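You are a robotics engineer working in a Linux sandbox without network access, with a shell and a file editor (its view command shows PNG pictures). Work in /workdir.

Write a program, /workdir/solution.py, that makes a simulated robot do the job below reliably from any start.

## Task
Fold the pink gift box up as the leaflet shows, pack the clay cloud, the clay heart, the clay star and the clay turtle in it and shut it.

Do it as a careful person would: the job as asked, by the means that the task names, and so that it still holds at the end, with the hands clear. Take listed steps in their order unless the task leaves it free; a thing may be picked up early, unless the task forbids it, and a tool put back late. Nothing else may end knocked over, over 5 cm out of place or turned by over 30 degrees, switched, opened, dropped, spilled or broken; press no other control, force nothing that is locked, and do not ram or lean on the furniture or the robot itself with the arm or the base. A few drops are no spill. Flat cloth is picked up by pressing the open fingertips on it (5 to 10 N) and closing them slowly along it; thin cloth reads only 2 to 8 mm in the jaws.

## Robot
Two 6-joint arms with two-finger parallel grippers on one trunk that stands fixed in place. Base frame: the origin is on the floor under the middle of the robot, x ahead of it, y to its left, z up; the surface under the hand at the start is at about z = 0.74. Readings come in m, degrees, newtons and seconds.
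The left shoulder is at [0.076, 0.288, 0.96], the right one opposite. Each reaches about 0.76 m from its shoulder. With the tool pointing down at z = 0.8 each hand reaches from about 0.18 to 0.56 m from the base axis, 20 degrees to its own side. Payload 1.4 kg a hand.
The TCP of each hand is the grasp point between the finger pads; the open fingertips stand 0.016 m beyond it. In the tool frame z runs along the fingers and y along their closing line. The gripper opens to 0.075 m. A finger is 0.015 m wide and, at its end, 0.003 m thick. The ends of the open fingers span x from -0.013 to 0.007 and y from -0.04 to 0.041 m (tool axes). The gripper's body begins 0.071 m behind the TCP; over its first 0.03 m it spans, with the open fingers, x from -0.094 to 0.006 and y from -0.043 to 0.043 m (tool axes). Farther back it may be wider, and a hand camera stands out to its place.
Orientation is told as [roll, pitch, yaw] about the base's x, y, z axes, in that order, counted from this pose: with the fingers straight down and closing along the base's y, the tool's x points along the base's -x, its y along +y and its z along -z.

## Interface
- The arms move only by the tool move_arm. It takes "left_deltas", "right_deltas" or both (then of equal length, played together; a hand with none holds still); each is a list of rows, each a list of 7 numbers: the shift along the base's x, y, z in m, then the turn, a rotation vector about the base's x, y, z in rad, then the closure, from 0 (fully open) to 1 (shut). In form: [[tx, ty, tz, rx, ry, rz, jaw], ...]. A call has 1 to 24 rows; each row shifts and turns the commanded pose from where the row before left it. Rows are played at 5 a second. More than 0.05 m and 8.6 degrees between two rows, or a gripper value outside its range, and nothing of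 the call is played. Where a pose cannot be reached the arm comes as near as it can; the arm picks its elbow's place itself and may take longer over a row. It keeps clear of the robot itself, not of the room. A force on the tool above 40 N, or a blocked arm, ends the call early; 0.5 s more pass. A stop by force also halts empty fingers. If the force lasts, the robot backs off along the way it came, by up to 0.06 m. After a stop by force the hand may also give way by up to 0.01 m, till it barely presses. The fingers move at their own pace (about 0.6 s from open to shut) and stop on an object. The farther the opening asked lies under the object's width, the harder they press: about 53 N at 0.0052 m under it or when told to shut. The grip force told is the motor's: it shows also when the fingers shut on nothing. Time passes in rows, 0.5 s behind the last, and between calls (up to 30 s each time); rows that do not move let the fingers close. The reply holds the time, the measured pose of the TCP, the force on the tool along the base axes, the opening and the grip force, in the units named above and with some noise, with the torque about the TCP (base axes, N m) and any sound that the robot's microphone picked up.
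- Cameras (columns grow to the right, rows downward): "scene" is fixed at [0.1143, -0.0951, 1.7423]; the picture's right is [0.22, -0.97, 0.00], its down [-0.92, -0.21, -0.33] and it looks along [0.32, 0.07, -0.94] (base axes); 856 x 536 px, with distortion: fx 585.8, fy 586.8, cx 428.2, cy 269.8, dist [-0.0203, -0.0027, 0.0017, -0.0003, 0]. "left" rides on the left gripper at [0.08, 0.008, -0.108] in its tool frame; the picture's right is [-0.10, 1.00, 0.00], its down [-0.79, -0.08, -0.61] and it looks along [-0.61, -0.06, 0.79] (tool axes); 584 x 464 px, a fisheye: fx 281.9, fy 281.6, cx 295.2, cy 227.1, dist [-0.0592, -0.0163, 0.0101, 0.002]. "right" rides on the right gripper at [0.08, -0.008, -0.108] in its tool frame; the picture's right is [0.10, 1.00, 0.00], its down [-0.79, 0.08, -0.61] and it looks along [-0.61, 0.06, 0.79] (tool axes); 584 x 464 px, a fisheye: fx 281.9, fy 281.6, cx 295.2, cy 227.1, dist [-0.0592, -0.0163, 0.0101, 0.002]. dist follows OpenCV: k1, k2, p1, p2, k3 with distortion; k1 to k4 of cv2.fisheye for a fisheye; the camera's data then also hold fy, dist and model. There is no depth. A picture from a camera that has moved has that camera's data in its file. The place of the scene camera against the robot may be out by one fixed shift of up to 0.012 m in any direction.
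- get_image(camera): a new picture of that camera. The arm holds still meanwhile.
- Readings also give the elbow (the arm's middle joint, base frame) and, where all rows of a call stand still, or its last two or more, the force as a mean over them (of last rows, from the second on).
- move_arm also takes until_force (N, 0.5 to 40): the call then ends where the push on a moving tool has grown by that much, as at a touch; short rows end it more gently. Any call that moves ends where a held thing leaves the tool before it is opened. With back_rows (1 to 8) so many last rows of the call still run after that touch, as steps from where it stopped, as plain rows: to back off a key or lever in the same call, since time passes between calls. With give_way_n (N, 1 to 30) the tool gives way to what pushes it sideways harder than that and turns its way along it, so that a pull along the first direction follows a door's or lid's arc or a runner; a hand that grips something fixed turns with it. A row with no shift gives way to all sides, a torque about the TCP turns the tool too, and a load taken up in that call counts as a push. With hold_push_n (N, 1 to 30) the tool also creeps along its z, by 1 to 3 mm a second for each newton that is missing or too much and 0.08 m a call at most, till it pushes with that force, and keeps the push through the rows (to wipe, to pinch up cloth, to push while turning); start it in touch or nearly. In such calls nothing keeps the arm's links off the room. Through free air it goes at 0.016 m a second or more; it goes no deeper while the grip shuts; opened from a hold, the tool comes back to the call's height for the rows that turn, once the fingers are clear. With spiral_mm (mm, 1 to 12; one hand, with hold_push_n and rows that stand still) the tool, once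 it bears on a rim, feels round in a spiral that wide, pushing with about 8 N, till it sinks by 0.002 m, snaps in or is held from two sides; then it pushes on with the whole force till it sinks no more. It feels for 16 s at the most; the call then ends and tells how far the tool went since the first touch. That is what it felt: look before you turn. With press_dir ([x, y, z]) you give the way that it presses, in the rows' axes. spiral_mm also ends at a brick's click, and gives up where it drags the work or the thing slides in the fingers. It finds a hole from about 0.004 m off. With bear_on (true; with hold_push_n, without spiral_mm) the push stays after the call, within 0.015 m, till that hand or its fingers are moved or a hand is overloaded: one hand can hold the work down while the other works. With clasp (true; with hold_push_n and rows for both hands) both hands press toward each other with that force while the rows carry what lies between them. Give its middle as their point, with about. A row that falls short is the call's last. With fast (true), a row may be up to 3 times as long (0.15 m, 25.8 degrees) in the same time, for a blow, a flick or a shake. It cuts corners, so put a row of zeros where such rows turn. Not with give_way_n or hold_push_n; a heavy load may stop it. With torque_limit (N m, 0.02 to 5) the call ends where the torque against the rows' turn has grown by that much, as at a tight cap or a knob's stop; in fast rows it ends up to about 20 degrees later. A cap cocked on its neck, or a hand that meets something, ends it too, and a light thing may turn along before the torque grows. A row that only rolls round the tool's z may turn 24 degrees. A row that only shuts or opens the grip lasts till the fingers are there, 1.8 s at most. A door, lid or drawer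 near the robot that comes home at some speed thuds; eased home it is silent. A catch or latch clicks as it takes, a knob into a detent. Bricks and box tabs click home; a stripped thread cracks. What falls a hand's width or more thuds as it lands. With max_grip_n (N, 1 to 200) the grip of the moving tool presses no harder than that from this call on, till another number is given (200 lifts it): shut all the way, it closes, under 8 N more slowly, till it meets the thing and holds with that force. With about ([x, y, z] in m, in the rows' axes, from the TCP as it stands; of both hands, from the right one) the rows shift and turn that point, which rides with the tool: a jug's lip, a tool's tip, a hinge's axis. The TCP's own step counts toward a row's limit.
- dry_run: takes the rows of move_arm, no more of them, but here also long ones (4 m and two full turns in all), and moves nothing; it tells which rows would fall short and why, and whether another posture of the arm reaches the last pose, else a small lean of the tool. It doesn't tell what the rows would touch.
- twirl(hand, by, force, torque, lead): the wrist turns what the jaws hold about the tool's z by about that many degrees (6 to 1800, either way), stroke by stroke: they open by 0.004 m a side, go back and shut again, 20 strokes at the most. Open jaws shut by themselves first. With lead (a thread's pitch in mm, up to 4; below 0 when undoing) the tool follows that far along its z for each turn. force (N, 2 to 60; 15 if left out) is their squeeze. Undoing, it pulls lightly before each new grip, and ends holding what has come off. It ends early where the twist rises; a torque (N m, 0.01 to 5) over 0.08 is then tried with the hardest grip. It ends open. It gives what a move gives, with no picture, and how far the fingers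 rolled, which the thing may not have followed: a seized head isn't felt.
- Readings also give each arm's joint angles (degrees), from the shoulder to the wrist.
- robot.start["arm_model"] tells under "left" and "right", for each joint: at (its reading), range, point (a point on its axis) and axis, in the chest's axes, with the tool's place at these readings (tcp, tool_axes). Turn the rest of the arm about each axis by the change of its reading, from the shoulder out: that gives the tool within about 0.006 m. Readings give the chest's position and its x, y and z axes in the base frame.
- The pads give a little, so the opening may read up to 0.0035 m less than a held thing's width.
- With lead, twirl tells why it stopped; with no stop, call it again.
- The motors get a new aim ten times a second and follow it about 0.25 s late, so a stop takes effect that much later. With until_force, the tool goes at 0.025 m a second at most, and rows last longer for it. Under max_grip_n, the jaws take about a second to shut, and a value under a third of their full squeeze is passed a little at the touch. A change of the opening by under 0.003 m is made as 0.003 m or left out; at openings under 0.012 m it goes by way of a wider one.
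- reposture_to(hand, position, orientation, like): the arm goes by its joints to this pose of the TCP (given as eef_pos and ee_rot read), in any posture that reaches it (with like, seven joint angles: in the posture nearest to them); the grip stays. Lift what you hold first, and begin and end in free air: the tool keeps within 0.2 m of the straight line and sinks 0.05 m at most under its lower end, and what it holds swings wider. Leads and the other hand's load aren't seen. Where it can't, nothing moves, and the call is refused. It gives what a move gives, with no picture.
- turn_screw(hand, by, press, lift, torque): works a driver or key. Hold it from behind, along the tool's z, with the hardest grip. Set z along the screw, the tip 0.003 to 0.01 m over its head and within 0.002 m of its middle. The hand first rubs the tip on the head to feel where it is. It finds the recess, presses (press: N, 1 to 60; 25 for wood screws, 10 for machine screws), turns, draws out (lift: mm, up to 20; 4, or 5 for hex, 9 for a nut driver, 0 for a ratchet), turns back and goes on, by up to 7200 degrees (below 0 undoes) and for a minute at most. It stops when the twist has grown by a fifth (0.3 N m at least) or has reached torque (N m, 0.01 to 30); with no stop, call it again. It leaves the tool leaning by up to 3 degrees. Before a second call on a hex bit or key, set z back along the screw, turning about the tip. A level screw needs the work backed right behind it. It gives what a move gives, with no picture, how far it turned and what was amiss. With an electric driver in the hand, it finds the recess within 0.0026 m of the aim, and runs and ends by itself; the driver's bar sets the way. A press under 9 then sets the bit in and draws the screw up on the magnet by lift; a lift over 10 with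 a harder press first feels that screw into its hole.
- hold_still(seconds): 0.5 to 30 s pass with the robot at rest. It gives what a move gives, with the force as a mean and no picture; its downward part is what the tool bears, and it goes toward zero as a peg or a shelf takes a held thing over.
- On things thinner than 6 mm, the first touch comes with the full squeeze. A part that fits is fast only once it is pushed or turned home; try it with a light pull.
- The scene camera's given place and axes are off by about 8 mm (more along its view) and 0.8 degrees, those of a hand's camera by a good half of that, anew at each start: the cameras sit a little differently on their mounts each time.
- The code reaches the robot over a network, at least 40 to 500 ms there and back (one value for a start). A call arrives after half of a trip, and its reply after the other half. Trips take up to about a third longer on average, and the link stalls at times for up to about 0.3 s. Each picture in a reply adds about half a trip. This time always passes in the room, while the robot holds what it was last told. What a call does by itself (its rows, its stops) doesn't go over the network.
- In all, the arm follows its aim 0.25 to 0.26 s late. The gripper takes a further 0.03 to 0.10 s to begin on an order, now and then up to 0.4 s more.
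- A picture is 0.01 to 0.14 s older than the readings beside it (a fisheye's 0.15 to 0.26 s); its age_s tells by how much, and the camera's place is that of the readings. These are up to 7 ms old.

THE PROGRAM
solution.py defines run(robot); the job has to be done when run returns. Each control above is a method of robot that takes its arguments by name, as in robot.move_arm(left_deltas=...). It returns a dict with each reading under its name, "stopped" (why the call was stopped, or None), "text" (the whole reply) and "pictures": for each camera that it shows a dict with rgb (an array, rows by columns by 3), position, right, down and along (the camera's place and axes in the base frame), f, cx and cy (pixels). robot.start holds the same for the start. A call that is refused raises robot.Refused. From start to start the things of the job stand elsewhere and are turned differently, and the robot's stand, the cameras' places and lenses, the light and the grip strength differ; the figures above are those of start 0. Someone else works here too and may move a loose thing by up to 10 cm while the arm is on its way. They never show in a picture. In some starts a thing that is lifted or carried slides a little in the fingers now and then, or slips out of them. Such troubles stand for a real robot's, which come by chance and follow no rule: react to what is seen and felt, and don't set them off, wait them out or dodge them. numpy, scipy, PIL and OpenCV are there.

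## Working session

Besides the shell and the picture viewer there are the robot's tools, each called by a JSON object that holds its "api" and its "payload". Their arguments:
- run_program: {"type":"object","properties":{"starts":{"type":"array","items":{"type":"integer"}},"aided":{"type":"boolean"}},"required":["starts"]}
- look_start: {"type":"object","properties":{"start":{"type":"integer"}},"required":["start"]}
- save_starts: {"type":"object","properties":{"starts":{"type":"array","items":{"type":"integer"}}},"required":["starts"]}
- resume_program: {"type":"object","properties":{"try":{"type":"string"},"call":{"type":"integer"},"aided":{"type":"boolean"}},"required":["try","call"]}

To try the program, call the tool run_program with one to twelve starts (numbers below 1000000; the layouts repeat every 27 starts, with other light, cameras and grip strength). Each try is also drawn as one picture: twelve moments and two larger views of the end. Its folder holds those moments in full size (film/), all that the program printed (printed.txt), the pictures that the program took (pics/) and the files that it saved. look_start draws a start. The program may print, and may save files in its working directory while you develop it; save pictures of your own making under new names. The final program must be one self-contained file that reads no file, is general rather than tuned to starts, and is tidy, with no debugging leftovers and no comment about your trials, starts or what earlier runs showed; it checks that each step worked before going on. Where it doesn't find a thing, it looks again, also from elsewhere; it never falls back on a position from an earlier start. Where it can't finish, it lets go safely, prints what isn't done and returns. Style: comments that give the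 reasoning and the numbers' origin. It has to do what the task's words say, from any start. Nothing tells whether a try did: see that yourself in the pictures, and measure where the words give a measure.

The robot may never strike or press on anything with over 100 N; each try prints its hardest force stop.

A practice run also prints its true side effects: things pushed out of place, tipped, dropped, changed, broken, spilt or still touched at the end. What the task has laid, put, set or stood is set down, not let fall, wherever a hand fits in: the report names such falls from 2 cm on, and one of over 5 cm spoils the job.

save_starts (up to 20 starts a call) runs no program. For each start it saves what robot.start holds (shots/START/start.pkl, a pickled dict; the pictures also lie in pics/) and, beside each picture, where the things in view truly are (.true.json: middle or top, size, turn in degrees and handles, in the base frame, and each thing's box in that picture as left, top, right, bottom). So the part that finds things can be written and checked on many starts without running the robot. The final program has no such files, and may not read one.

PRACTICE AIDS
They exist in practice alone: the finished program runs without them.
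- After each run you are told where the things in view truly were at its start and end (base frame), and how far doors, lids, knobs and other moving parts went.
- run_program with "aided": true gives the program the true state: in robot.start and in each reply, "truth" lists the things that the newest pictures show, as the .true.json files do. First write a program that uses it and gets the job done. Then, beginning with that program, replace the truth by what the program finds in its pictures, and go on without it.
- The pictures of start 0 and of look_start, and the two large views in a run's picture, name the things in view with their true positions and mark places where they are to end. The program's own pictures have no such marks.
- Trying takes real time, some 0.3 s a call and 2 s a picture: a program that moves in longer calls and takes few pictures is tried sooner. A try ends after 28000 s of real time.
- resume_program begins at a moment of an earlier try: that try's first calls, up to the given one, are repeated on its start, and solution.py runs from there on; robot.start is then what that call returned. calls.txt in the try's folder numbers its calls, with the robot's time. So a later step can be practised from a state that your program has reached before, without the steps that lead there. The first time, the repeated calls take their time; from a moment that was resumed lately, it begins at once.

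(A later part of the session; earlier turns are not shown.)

```bash
cd /workdir; ls; wc -l src/*.py; cat dev/build.sh; cat dev/kin.sh
```

```text
MUJOCO_LOG.TXT
__pycache__
dev
old
pics
runs
shots
solution.py
src
start0
   183 src/a_base.py
   149 src/b_card.py
   306 src/c_arm.py
   426 src/d_sight.py
   371 src/e_work.py
   449 src/f_steps.py
   346 src/g_job.py
  2230 total
#!/bin/sh
# build.sh [python line with dev settings]   |   build.sh final
cd /workdir; cat src/[a-g]_*.py > solution.py
[ "$1" = final ] || { echo "$1" >> solution.py; cat dev/x_log.py >> solution.py; }
python3 -m py_compile solution.py
#!/bin/sh
cd /workdir; S="$1"; shift; for n in $S; do echo $n; done | xargs -P 2 -I{} sh -c "timeout 400 python3 dev/kin.py {} $* 2>&1 | tail -12" | sort -n
```

```bash
cd /workdir; cat src/f_steps.py
```

```text
# ---------------------------------------------------------------------------
# The leaflet's steps
# ---------------------------------------------------------------------------
PROP = 58  # degrees by which the flat blank is tilted at first
SQUEEZE = 10.5  # N against its cut edge meanwhile
DWELL = 7  # s; a crease takes about this long to keep what it can of a fold


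def ray(degrees):
    """In crease axes: the way that a panel points at this angle."""
    sin, cos = sincos(degrees)
    return np.array([cos, 0, sin])


class Stance:
    """Poses of a hand whose jaws open across a crease of the floor, in the card's axes."""

    def __init__(self, name, facing, lean, along=0.0):
        self.name, self.axes = name, PANELS[name].axes
        self.facing, self.lean, self.along = facing, lean, along

    def aim(self, place, rise, finger=0.0, force=(0, 0, 0), opening=None):
        """Puts a fingertip at a place in the crease's axes; the hand rises from it at this angle.

        finger: -1 for the outer finger, 1 for the inner one, 0 for the middle between them.
        """
        sin, cos = sincos(self.lean)
        z = self.facing * LEFT * sin - ray(rise) * cos
        x = -self.facing * LEFT * cos - ray(rise) * sin
        y = np.cross(z, x)
        # A leaning finger touches with its corner on the camera's side.
        point = TIP + [0.006 * (self.lean > 0), finger * (opening or 0) / 2 * (y @ ray(rise + 90)), 0]
        tool = pose(np.column_stack([x, y, z]), place + self.along * LEFT) @ shift(-point)
        return Aim(tool, force, point, opening).within(self.axes)

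    def at_edge(self, angle, force=(0, 0, 0), off=(0, 0, 0)):
        """The outer finger against a side's cut edge, with the blank tilted about the opposite side's crease."""
        place = 0.2045 * ray(angle) - 0.153 * AHEAD - CARD / 2 * ray(angle + 90)
        return self.aim(place + off, 80 + 0.3 * angle, -1, force, 0.025)

    def lifting(self, angle, squeeze):
        """Friction on the edge holds half of the squeeze; the far crease yields to 1.5 N there."""
        return self.at_edge(angle, np.interp(angle, [0, 13], [-3, 1.5]) * ray(angle + 90) - squeeze * ray(angle))


def propped(shape, name, angle):
    """The blank tilted up about a side's crease, while that side stays on the table."""
    return shape.bent({name: angle}).at(hinge(PANELS[name].crease, PANELS[name].axis, -angle))


# Rolling the front over, step by step: the front's angle, that of rim and inner wall together, how far out on the
# inner wall the inner fingertip is (mm), how the hand rises from it, and the opening (mm; 0 puts the outer finger
# against the front). The front comes up till it meets the ears. Rim and inner wall have equally strong creases 7 mm
# apart; the rim's is to yield first, so the finger keeps near it and then slides down the inner wall, pulling at it.
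CURL = [(32, 0, 20, 58, 22), (50, 0, 20, 63, 34), (65, 0, 22, 68, 40), (78, 4, 26, 70, 40), (88, 12, 30, 70, 44),
        (89, 32, 30, 68, 58), (89, 52, 28, 66, 68), (89, 70, 22, 64, 68), (88, 86, 19, 62, 64), (87, 102, 21, 62, 52),
        (87, 118, 25, 64, 0), (87, 134, 30, 70, 0)]


# A wall that was rolled over before has sprung back to a hook, which the open jaws take from above.
CURL_AGAIN = [(50, 105, 45, 62, 70), (70, 115, 36, 62, 66), *CURL[-3:]]


def curl(stance, front, turned, out, rise, opening):
    place = (0.051 * ray(front) + 0.007 * ray(front + min(0.85 * turned, 90)) + out / 1000 * ray(front + turned)
             - CARD / 2 * ray(front + turned + 90) + 0.003 * max(0, 1 - turned / 90) * AHEAD)
    touching = (CARD / 2 - place @ ray(front - 90)) / sincos(rise + 90 - front)[0]
    return stance.aim(place, rise, 1, opening=opening / 1000 or touching)


def lid_at(shape, swing):
    """As the lid is pushed, the back wall goes first, till it meets the ears."""
    return shape.bent({"back": min(swing, 88), "lid": max(0, swing - 88)})


# Shutting the lid with open jaws as a fork over the bend between lid and flap: the swing of back and lid together, how
# the hand rises, how far from the bend the outer fingertip is (mm), the opening (mm), and the push along the lid (N).
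# From 112 degrees on nothing holds the box but the table's friction. The fork then wedges the flap in by some
# 35 degrees, and the push that this takes turns the whole force downward. The flap is 18 degrees in as it enters.
FORK = np.array([(98, 60, 38, 70, 0), (112, 66, 42, 36, 4), (140, 93, 43, 39, 3), (158, 111, 43, 44, 2.2),
                 (166, 116, 40, 43, 2), (171, 104, 36, 45, 0.5), (176, 84, 32, 50, 0)])


def fork(stance, shape, swing):
    rise, out, opening, push = (np.interp(swing, FORK[:, 0], column) for column in FORK.T[1:])
    lid = inverse(stance.axes) @ lid_at(shape, swing).axes("lid")
    place = apply(lid, np.array([0.1535, 0, -CARD / 2])) - out / 1000 * ray(max(swing, rise))
    # Either crease takes 0.26 N m at most; the finger is 0.12 m from the lid's.
    force = np.interp(swing, [shape.angles["back"], 88, 100], [0, 1.5, 2.2])
    return stance.aim(place, rise, -1, force * lid[:3, 2] - push * lid[:3, 0], opening / 1000)


class Folder(Worker):
    def plan_first_side(self, name, held):
        shape, ways = self.shape(), []
        # The crease lags 9 degrees behind the finger, and the blank's weight takes 5 of those that it keeps.
        keeps = max(shape.angles[held], kept(PROP - 9))
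        high, low = propped(shape, held, PROP), propped(shape, held, keeps - 5)
        shapes = [shape, high, low, low, shape.bent({name: 55, held: keeps})]
        for arm, facing, lean, slant, twist in itertools.product(self.arms, (1, -1), (0, 15), (14, 26, 38), (0, 12, 24)):
            stance, grip = Stance(name, facing, lean), pinch(name, 0, 0.026, -facing * slant, -facing)
            loads = [stance.lifting(angle, SQUEEZE) for angle in (0, PROP)]
            taking = low.bent({name: max(twist, shape.angles[name])}).frames[name] @ grip
            taking = shift(apply(low.frames[name] @ grip, TIP) - apply(taking, TIP)) @ taking
            tools = [loads[0].tool, loads[1].tool, backed(taking, HOVER), taking, shapes[-1].frames[name] @ grip]
            ways.append(Way(arm, tools, shapes, [0.025, 0.025, 0.06, 0.06, 0.003], NAMES, twist / 200,
                            name=name, held=held, stance=stance, loads=loads + [Aim(taking)]))
        return self.choose(ways, self.presses([PANELS[held].crease[:2] + 0.014 * PANELS[held].outward[:2]], [propped(shape, held, 0)] + shapes[1:4], 14))

    def first_side(self):
        """Nothing stands up yet to be gripped, and no finger gets under the flat card.

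        So one hand holds a side down, and the other lifts the whole blank by the opposite cut edge, till that side's
        crease keeps it propped up. Then it pinches the raised side in the air.
        """
        pairs = [pair for pair in (SIDES, SIDES[::-1]) if self.card.angles[pair[0]] < self.card.angles[pair[1]] + 6]
        _, way, helper, *_ = self.best_of(lambda pair: self.plan_first_side(*pair), pairs)
        arm, low = way.arm, way.shapes[2]
        flat = self.card.angles[way.held] < 14
        self.park(*self.arms)
        if flat:
            self.hover(arm, way.stance.at_edge(0, off=(0.02, 0, 0.025)).tool, 0.025)
        self.press(helper)
        # If the finger slips, the edge has mostly kept a little height, and the next lift gets under it.
        if flat and not any(self.prop_up(way, helper.arm) for _ in range(3)):
            raise Trouble("the blank slips off the finger")
        self.believe(self.card.bent({way.held: way.shapes[4].angles[way.held]}))
        self.travel(arm, self.card.frame @ way.tools[2], OPEN, card=low.at(self.card.frame @ low.frame))
        self.move({arm: self.on_card(way.tools[3])})
        self.clamp(arm)
        self.lift_off(helper.arm)
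        self.move({arm: self.on_card(Aim(way.tools[4], -2 * UP))})
        self.fold_side(arm, way.name, 55)

    def prop_up(self, way, helper):
        """One lift by the cut edge; tells whether the finger has kept it to the top."""
        def edge(*where, **more):
            return self.on_card(way.stance.at_edge(*where, **more))

        arm, hold, rest = way.arm, helper.aim, way.shapes[2].angles[way.held]
        lifts = [self.on_card(way.stance.lifting(angle, SQUEEZE)) for angle in np.linspace(0, PROP, 9)]
        self.move({arm: edge(0, off=(0.016, 0, 0.015))})
        # The fingertip has to meet the edge at its very foot, so it stays pressed on the table till it is there.
        self.move({arm: [edge(0, (0, 0, -down), (0.008, 0, 0)) for down in (0, 6)]}, step=0.005)
        self.move({arm: edge(0, (-SQUEEZE, 0, -6)), helper: hold.pushing(hold.force - 0.3 * lifts[0].force * [1, 1, 0])},
                  step=0.004, rest=1)
        for part, angle in ((lifts[:4], 3 / 8 * PROP), (lifts[4:], PROP)):
            self.move({arm: part}, step=0.006)
            if norm(apply(arm.tool, arm.point) - apply(arm.aim.tool, arm.point)) > 0.03:
                self.move({arm: [edge(angle, off=(0, 0, 0.015)), edge(angle, off=(0.03, 0, 0.015))], helper: hold})
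                return False
        self.wait(DWELL)
        self.move({arm: [edge(PROP - 14, -4 * ray(PROP - 14)), edge(rest + 8), edge(rest + 8, off=(0.02, 0, 0.012))],
                   helper: hold})
        return True

    def fold_side(self, arm, name, now):
        """Folds a pinched side far over, so that it rests upright; the table bears the floor."""
        self.believe(self.card.bent({name: now}))
        grip = inverse(self.card.frames[name]) @ arm.aim.tool
        self.holder = Way(arm, np.eye(4), [self.shape()], wall=name, grip=grip)
        self.park(self.other(arm))
        top, deepest, rest = 141, 152, 90
        shapes = [self.shape().bent({name: angle}) for angle in (now, rest, 115, top)]
        way = Way(arm, [shape.frames[name] @ grip for shape in shapes], shapes, touches=NAMES, wall=name, grip=grip)
        self.bring(self.choose([way], slides=self.slides([way])))

        def aims(first, last, down):
            return [Aim(self.card.bent({name: angle}).frames[name] @ grip, -down * UP, opening=0)
                    for angle in np.linspace(first, last, 9)[1:]]

        self.move({arm: aims(now, top, 3)})
        # The hand's body can go no lower, but a side that leans out lifts its ears into the rim's way. So the jaws
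        # open a little, and the upper fingertip presses the side on, till its free edge lies on the lower finger.
        corners = apply(inverse(PANELS[name].axes) @ grip, TIP + np.outer([-0.009, 0.006], AHEAD))
        out, axes = corners[:, 0].min(), self.card.frame @ PANELS[name].axes
        opening = CARD + (0.051 - out) * sincos(deepest - top)[0]
        lower = out * (ray(deepest) - ray(top)) + (opening - CARD) / 2 * ray(top + 90)
        self.loosely(arm, Aim(shift(axes[:3, :3] @ lower) @ arm.aim.tool, axes[:3, :3] @ (24 * ray(deepest + 104)),
                              opening=opening), step=0.003, rest=2)
        self.wait(DWELL)
        back = aims(top, rest, 1)
        self.loosely(arm, back[0], step=0.004, rest=2)
        self.move({arm: back[1:] + aims(rest, rest, 0)[:1]}, step=0.016)
        self.check_grip(arm)
        self.believe(self.card.bent({name: rest}), 0.008, [ear for ear in FOLDS if PANELS[ear].parent == name])

    def pinch_ways(self, name, grips, paths, costs=None, twisted=False):
        """Each grip on a panel with each path of shapes. If twisted, the hand comes turned as for the second shape."""
        ways = []
        for shapes, cost in zip(paths, costs or [0] * len(paths)):
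            frames = np.array([shape.frames[name] for shape in shapes])
            result = {fold: angle for fold, angle in shapes[-1].angles.items() if angle != self.card.angles[fold]}
            for grip in grips:
                tools = frames @ grip
                if twisted:
                    tools[0] = shift(apply(tools[0], TIP) - apply(tools[1], TIP)) @ tools[1]
                tools = [backed(tools[0], HOVER), *tools, backed(tools[-1], HOVER)]
                openings = [AROUND] * 2 + [0.003] * (len(shapes) - 1) + [0.03]
                ways += [Way(arm, tools, [shapes[0], *shapes, shapes[-1]], openings, [name], cost, name=name, grip=grip,
                             twisted=twisted, tilted=shapes[0].frame[2, 2] < 0.999, result=result) for arm in self.arms]
        return ways

    def follow(self, way, shapes, **options):
        """Leads the pinched panel through these shapes; the holding hand keeps the floor on the table."""
        fine = [a.toward(b, share) for a, b in zip(shapes, shapes[1:]) for share in (0.25, 0.5, 0.75, 1)]
        self.move({way.arm: [self.on_card(shape.frames[way.name] @ way.grip) for shape in fine],
                   self.holder.arm: [self.holding(shape) for shape in fine]}, **options)
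        self.check_grip(way.arm)

    def note_hold(self):
        """A look may have shifted the card as believed; the holding hand is not to drag it after."""
        self.holder.actual = inverse(self.card.frames[self.holder.wall]) @ self.holder.arm.aim.tool

    def holding(self, shape):
        down = 3 * (shape.frame[2, 2] > 0.999)
        return self.on_card(Aim(shape.frames[self.holder.wall] @ self.holder.actual, -down * UP))

    def pinch_first(self, way):
        """Takes a panel between the fingers; gives the shapes that it is to go through from there."""
        arm, shape = way.arm, self.shape()
        self.move({self.holder.arm: self.holder.arm.aim.pushing(-3 * UP)})
        self.hover(arm, way.tools[0], OPEN if way.tilted else AROUND)
        self.note_hold()
        # A panel that lies on the table is got at by tilting the card with the holding hand.
        if way.tilted:
            self.move({self.holder.arm: [self.holding(shape.toward(way.shapes[0], share)) for share in (0.25, 0.5, 0.75, 1)]})
        self.move({arm: [self.on_card(tool) for tool in way.tools[:2]]})
        self.settle(arm, 0.003)
        self.clamp(arm, self.on_card(way.tools[1 + way.twisted]))
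        return way.shapes[1 + way.twisted:-1]

    def plan_crease(self, ways, walls, slides=None):
        return self.choose(ways, self.wall_grips(walls, ways[0].shapes if ways[0].tilted else None),
                           slides or self.any_slides())

    def crease(self, plan, strained=()):
        """Pinches a panel, leads it through its path, dwells at the last but one shape and lets it go at the last."""
        way = plan.way
        self.bring(plan)
        shapes = self.pinch_first(way)
        self.follow(way, shapes[:-1], step=0.016)
        self.wait(DWELL)
        self.follow(way, shapes[-2:], step=0.022)
        self.open_and_leave(way.arm)
        self.believe(self.card.bent(way.result), 0.005, strained)
        self.look(way.arm)

    def second_side(self, name):
        """The second side has kept enough of a fold for a finger to get under it, just above the table."""
        shape, axes, ways = self.shape(), PANELS[name].axes, []
        edge = 0.051 * ray(shape.angles[name])
        for pitch in (35, 45, 55):
            depth = np.clip((edge[2] - 0.005) / sincos(pitch)[0], 0.014, 0.025)
            tips = edge - depth * ray(pitch) + (AROUND / 2 - 0.002) * ray(pitch + 90)
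            grips = [pinch(name, 0, 0.051 - depth, slant, np.sign(slant)) for slant in (-38, -28, -18, 18, 28, 38)]
            path = [shape, shape.bent({name: pitch}), shape.bent({name: 55})]
            for way in self.pinch_ways(name, grips, [path], [10 * (0.025 - depth)], twisted=True):
                under = shift(apply(axes, tips) - apply(way.tools[1], TIP)) @ way.tools[1]
                way.tools = np.array([shift(0.025 * axes[:3, 0]) @ backed(under, 0.035), under, *way.tools[2:]])
                ways.append(way)
        plan = self.plan_crease(ways, [SIDES[name == SIDES[0]]])
        way = plan.way
        self.bring(plan)
        self.follow(way, self.pinch_first(way))
        self.move({way.arm: way.arm.aim.pushing(-3 * UP)})
        self.let_go()
        self.fold_side(way.arm, name, 55)

    def side(self, name):
        if self.card.angles[name] > 35:
            grips = [way for way in self.wall_grips([name]) if abs(way.grip[2, 3]) < 1]
            way = max(grips, key=lambda way: self.margins(way, self.card.frame[None])[0])
            self.take(way)
            self.fold_side(way.arm, name, self.card.angles[name])
        else:
            self.second_side(name)

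    def ears(self, names):
        """Step 3: folds whichever of these ears is the easiest to get at."""
        shape, slides = self.shape(), self.any_slides()

        def plan(name):
            # The back wall jams on ears that stand out; the front is rolled over them with more force.
            now, top = shape.angles[name], 152 if "back" in name else 142
            outer = np.sign(PANELS[name].axis[1] * -PANELS[name].crease[1])  # which way the ear's top edge lies
            grips = [pinch(name, 0, 0.04, outer * slant, outer * flip)
                     for slant, flip in ((90, 1), (102, 1), (114, 1), (78, 1), (66, 1), (62, -1), (50, -1))]
            twists = (0, 15, 28)
            paths = [[shape.bent({name: angle}) for angle in (now, now + twist, 90, top, kept(top))] for twist in twists]
            ways = self.pinch_ways(name, grips, paths, [twist / 200 for twist in twists], twisted=True)
            return self.plan_crease(ways, [side for side in SIDES if side != PANELS[name].parent], slides)

        self.crease(self.best_of(plan, names))

    def raise_front(self):
        """Step 4. The hand on a side lifts the blank's front end, so that the other can pinch the front by a corner."""
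        shape = self.shape()
        shapes = [shape.bent({"front": angle}).at(hinge(np.array([0.33, 0, 0]), LEFT, pitch))
                  for angle, pitch in ((shape.angles["front"], 9), (30, 5), (55, 0), (78, 0), (kept(72), 0))]
        grips = [pinch("front", 0.054 * s, 0.032, slant * s, flip)
                 for s in (1, -1) for slant in (30, 38, 46, 54) for flip in (1, -1)]
        ways = self.pinch_ways("front", grips, [shapes])
        for way in ways:
            way.touches = ["front", "rim", "inner"]
        self.crease(self.plan_crease(ways, SIDES))

    def front(self):
        """Step 5: rim and inner wall roll over the ears, and the tabs click."""
        shape, ways = self.shape(), []
        up = shape.bent({"front": 85})
        over = shape.bent({"front": 88, "rim": 90, "inner": 90})
        turned = shape.angles["rim"] + shape.angles["inner"]
        steps = CURL if turned < 60 else CURL_AGAIN if turned < 150 else CURL[-1:]
        for arm, facing, lean, along in itertools.product(self.arms, (1, -1), (0, 14, 26), (-0.02, 0, 0.02)):
            stance = Stance("front", facing, lean, along)
            aims = [curl(stance, *steps[0]).within(shift(-0.04 * AHEAD if turned < 60 else 0.04 * UP)),
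                    *(curl(stance, *CURL[n]) for n in (4, 8, -1)),
                    stance.aim(0.004 * UP, 90, opening=0.009)]
            ways.append(Way(arm, [aim.tool for aim in aims], [shape, up, up, over, over],
                            [aim.opening for aim in aims], NAMES, abs(along) + lean / 400, stance=stance))
        plan = self.choose(ways, self.presses(list(itertools.product((0.02, 0.04), (-0.025, 0.025))), [shape], 20), self.any_slides())
        way, helper, arm, stance = plan.way, plan.helper, plan.way.arm, plan.way.stance
        self.bring(plan)
        self.let_go()
        self.park(arm)
        self.press(helper)
        self.hover(arm, way.tools[0], way.openings[0])
        force, self.heard = np.zeros(3), ""
        self.believe(self.card.bent({"front": kept(85)}))
        for step in steps:
            force = self.steer(arm, self.on_card(curl(stance, *step)), force)
        self.lock(arm, stance)

    def lock(self, arm, stance):
        """Squeezes the rolled wall together and presses its tabs into their slots."""
        def wall(inward, height, down=0, opening=0):
            return self.on_card(stance.aim(np.array([-inward, 0, height]), 90, 0, -down * UP, opening))

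        # The tabs have to ride over the floor, and friction locks them unless the finger is at the inner wall's foot.
        self.loosely(arm, [self.on_card(stance.aim(np.array([-0.026, 0, 0.005]), 90, 1, -down * UP, 0.029))
                           for down in (9, 0)], step=0.005)
        arm.wanted_opening = 0
        self.loosely(arm, arm.aim, rest=5, max_grip_n=40)
        self.loosely(arm, wall(0.0035, 0.005), step=0.005, rest=2)
        # The soft arm has gone to where the wall really is.
        felt = (arm.tool - arm.aim.tool)[:3, 3] @ self.card.frame[:3, 0]
        self.believe(self.card.at(self.card.frame @ shift(felt * AHEAD)))
        # Sliding down with a light grip, the pads draw the tabs into the slots; without that the wall springs back.
        loose = arm.opening + 0.003
        for _ in range(3):
            self.loosely(arm, wall(0.0035, 0.005, 0, loose), rest=2)
            self.loosely(arm, wall(0.0035, 0.017, 0, loose), rest=1)
            self.loosely(arm, wall(0.0035, 0.017), rest=6, max_grip_n=13)
            self.loosely(arm, [wall(0.0035, 0.003, down) for down in (24, 24, 5)], step=0.005)
            if "click" in self.heard:
                break
        self.loosely(arm, wall(0.0035, 0.004, 0, 0.02), rest=3)
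        self.believe(self.card.bent({"front": 90, "rim": 90, "inner": 90}), doubt=4)
        # The rim still slopes up to its inner crease; that ridge is pressed level.
        for inward in (0.0055, 0.008, 0.003):
            self.move({arm: wall(inward, 0.068, opening=arm.wanted_opening)})
            self.jaws(arm, 0)
            self.settle(arm)
            self.move({arm: [wall(inward, 0.052, down) for down in (0, 8, 15, 22)]}, step=0.005, rest=2)
            self.lift_off(arm)
            if "click" in self.heard:
                break
        else:
            raise Trouble("the tabs have not clicked")
        self.locked = True
        self.lift_off(self.other(arm))
        self.believe(self.card.bent({name: 89 for name in FOLDS if name.endswith(("side", "front ear"))}))

    def back(self):
        """Step 6. The hand on the front wall tilts the tray, so that the other can pinch the lid's far end."""
        shape = self.shape()
        flat = shape.angles["back"] + shape.angles["lid"] < 15
        start = shape.at(hinge(np.array([-0.083, 0, 0]), -LEFT, 15)) if flat else shape
        shapes = [start, shape.bent({"back": 26}), shape.bent({"back": 60}), shape.bent({"back": 90}),
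                  shape.bent({"back": kept(88)})]
        grips = [pinch("flap", along, 0.012, slant, flip) for along in (-0.03, 0.03)
                 for slant in (-75, -55, -35, -15, 15, 35, 55, 75) for flip in (1, -1)]
        ways = self.pinch_ways("flap", grips, [shapes])
        for way in ways:
            way.touches = ["flap", "lid"]
        self.crease(self.plan_crease(ways, ["front"]))

    def lid_flap(self, name, top):
        """Step 7. The pinch also leads the springy lid, so that the wrist can reach the whole way."""
        shape, now, back = self.shape(), self.card.angles[name], self.card.angles["back"]
        if name == "flap":
            grips = [pinch(name, along, 0.024, slant, flip) for along in (-0.03, 0, 0.03)
                     for slant in (-45, -30, -15, 0, 15, 30, 45) for flip in (1, -1)]
        else:
            end = PANELS[name].axis[0]  # along the crease, which way the lid's end lies
            # Only at the wing's outer corner is there room for a finger inside so deep a fold.
            grips = [pinch(name, -end * 0.04, out, -end * slant, -end)
                     for out, slant in ((0.034, 70), (0.033, 62), (0.031, 52), (0.029, 42))]
        paths, costs = [], []
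        # A lid that is led far down stays down.
        for first, last in itertools.product((-12, 0, 18, 36), repeat=2):
            steps = [(now, 0), (now + 8, 0), (now + 20, first), (85, (first + last) / 2), (top, last), (kept(top), 0)]
            # Deep in a wing's fold the hand's body brushes the flat flap, which gives way.
            paths.append([shape.bent({"flap": shape.angles["flap"] - 25 * (angle == top), name: angle, "back": back + more})
                          for angle, more in steps])
            costs.append(sum(max(more / 800, -more / 120) for more in (first, last)))
        ways = self.pinch_ways(name, grips, paths, costs, twisted=True)
        for way in ways if name != "flap" else ():
            way.touches = [name, "lid", "flap"]
        self.crease(self.plan_crease(ways, ["front"]), ["back", "lid"])

    def shut(self):
        """Step 8. One hand holds the front wall till the lid is well past upright; the other does the rest alone."""
        shape = self.shape()
        first = shape.angles["back"] + shape.angles["lid"]
        swings = [first - 8, first, 70, 95, 112, 140, 165, 178]
        shapes = [lid_at(shape, max(swing, first)) for swing in swings]
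        ways = []
        for arm, facing, lean, along in itertools.product(self.arms, (1, -1), (0, 12, 24, 36), (-0.02, 0.02)):
            stance = Stance("back", facing, lean, along)
            aims = [fork(stance, shape, swing) for swing in swings]
            ways.append(Way(arm, [aim.tool for aim in aims], shapes, [aim.opening for aim in aims], NAMES,
                            lean / 300, stance=stance))
        plan = self.choose(ways, self.wall_grips(["front"], shapes[:5]), self.any_slides())
        arm, stance = plan.way.arm, plan.way.stance
        self.bring(plan)

        def lead(*swings):
            for swing in swings:
                self.loosely(arm, self.on_card(fork(stance, shape, swing)), step=0.008)

        self.move({self.holder.arm: self.holder.arm.aim.pushing(-3 * UP)})
        self.hover(arm, backed(plan.way.tools[0], 0.02), 0.07)
        self.move({arm: [self.on_card(fork(stance, shape, swing)) for swing in np.linspace(first - 8, 98, 10)]})
        lead(105, 112)
        self.believe(lid_at(shape, 112).at(self.card.frame))
        holder = self.holder.arm
        self.let_go()
        self.park(holder)
        lead(119, 126, 133, 140, 146, 152, 158, 162, 166, 171, 176, 179)
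        self.loosely(arm, arm.aim.pushing(-7 * UP), rest=2)
        self.loosely(arm, arm.aim.pushing(-14 * UP), rest=2)
        self.wait(DWELL)
        self.lift_off(arm)
        self.believe(lid_at(shape, 178).at(self.card.frame))
        self.look(arm)
```

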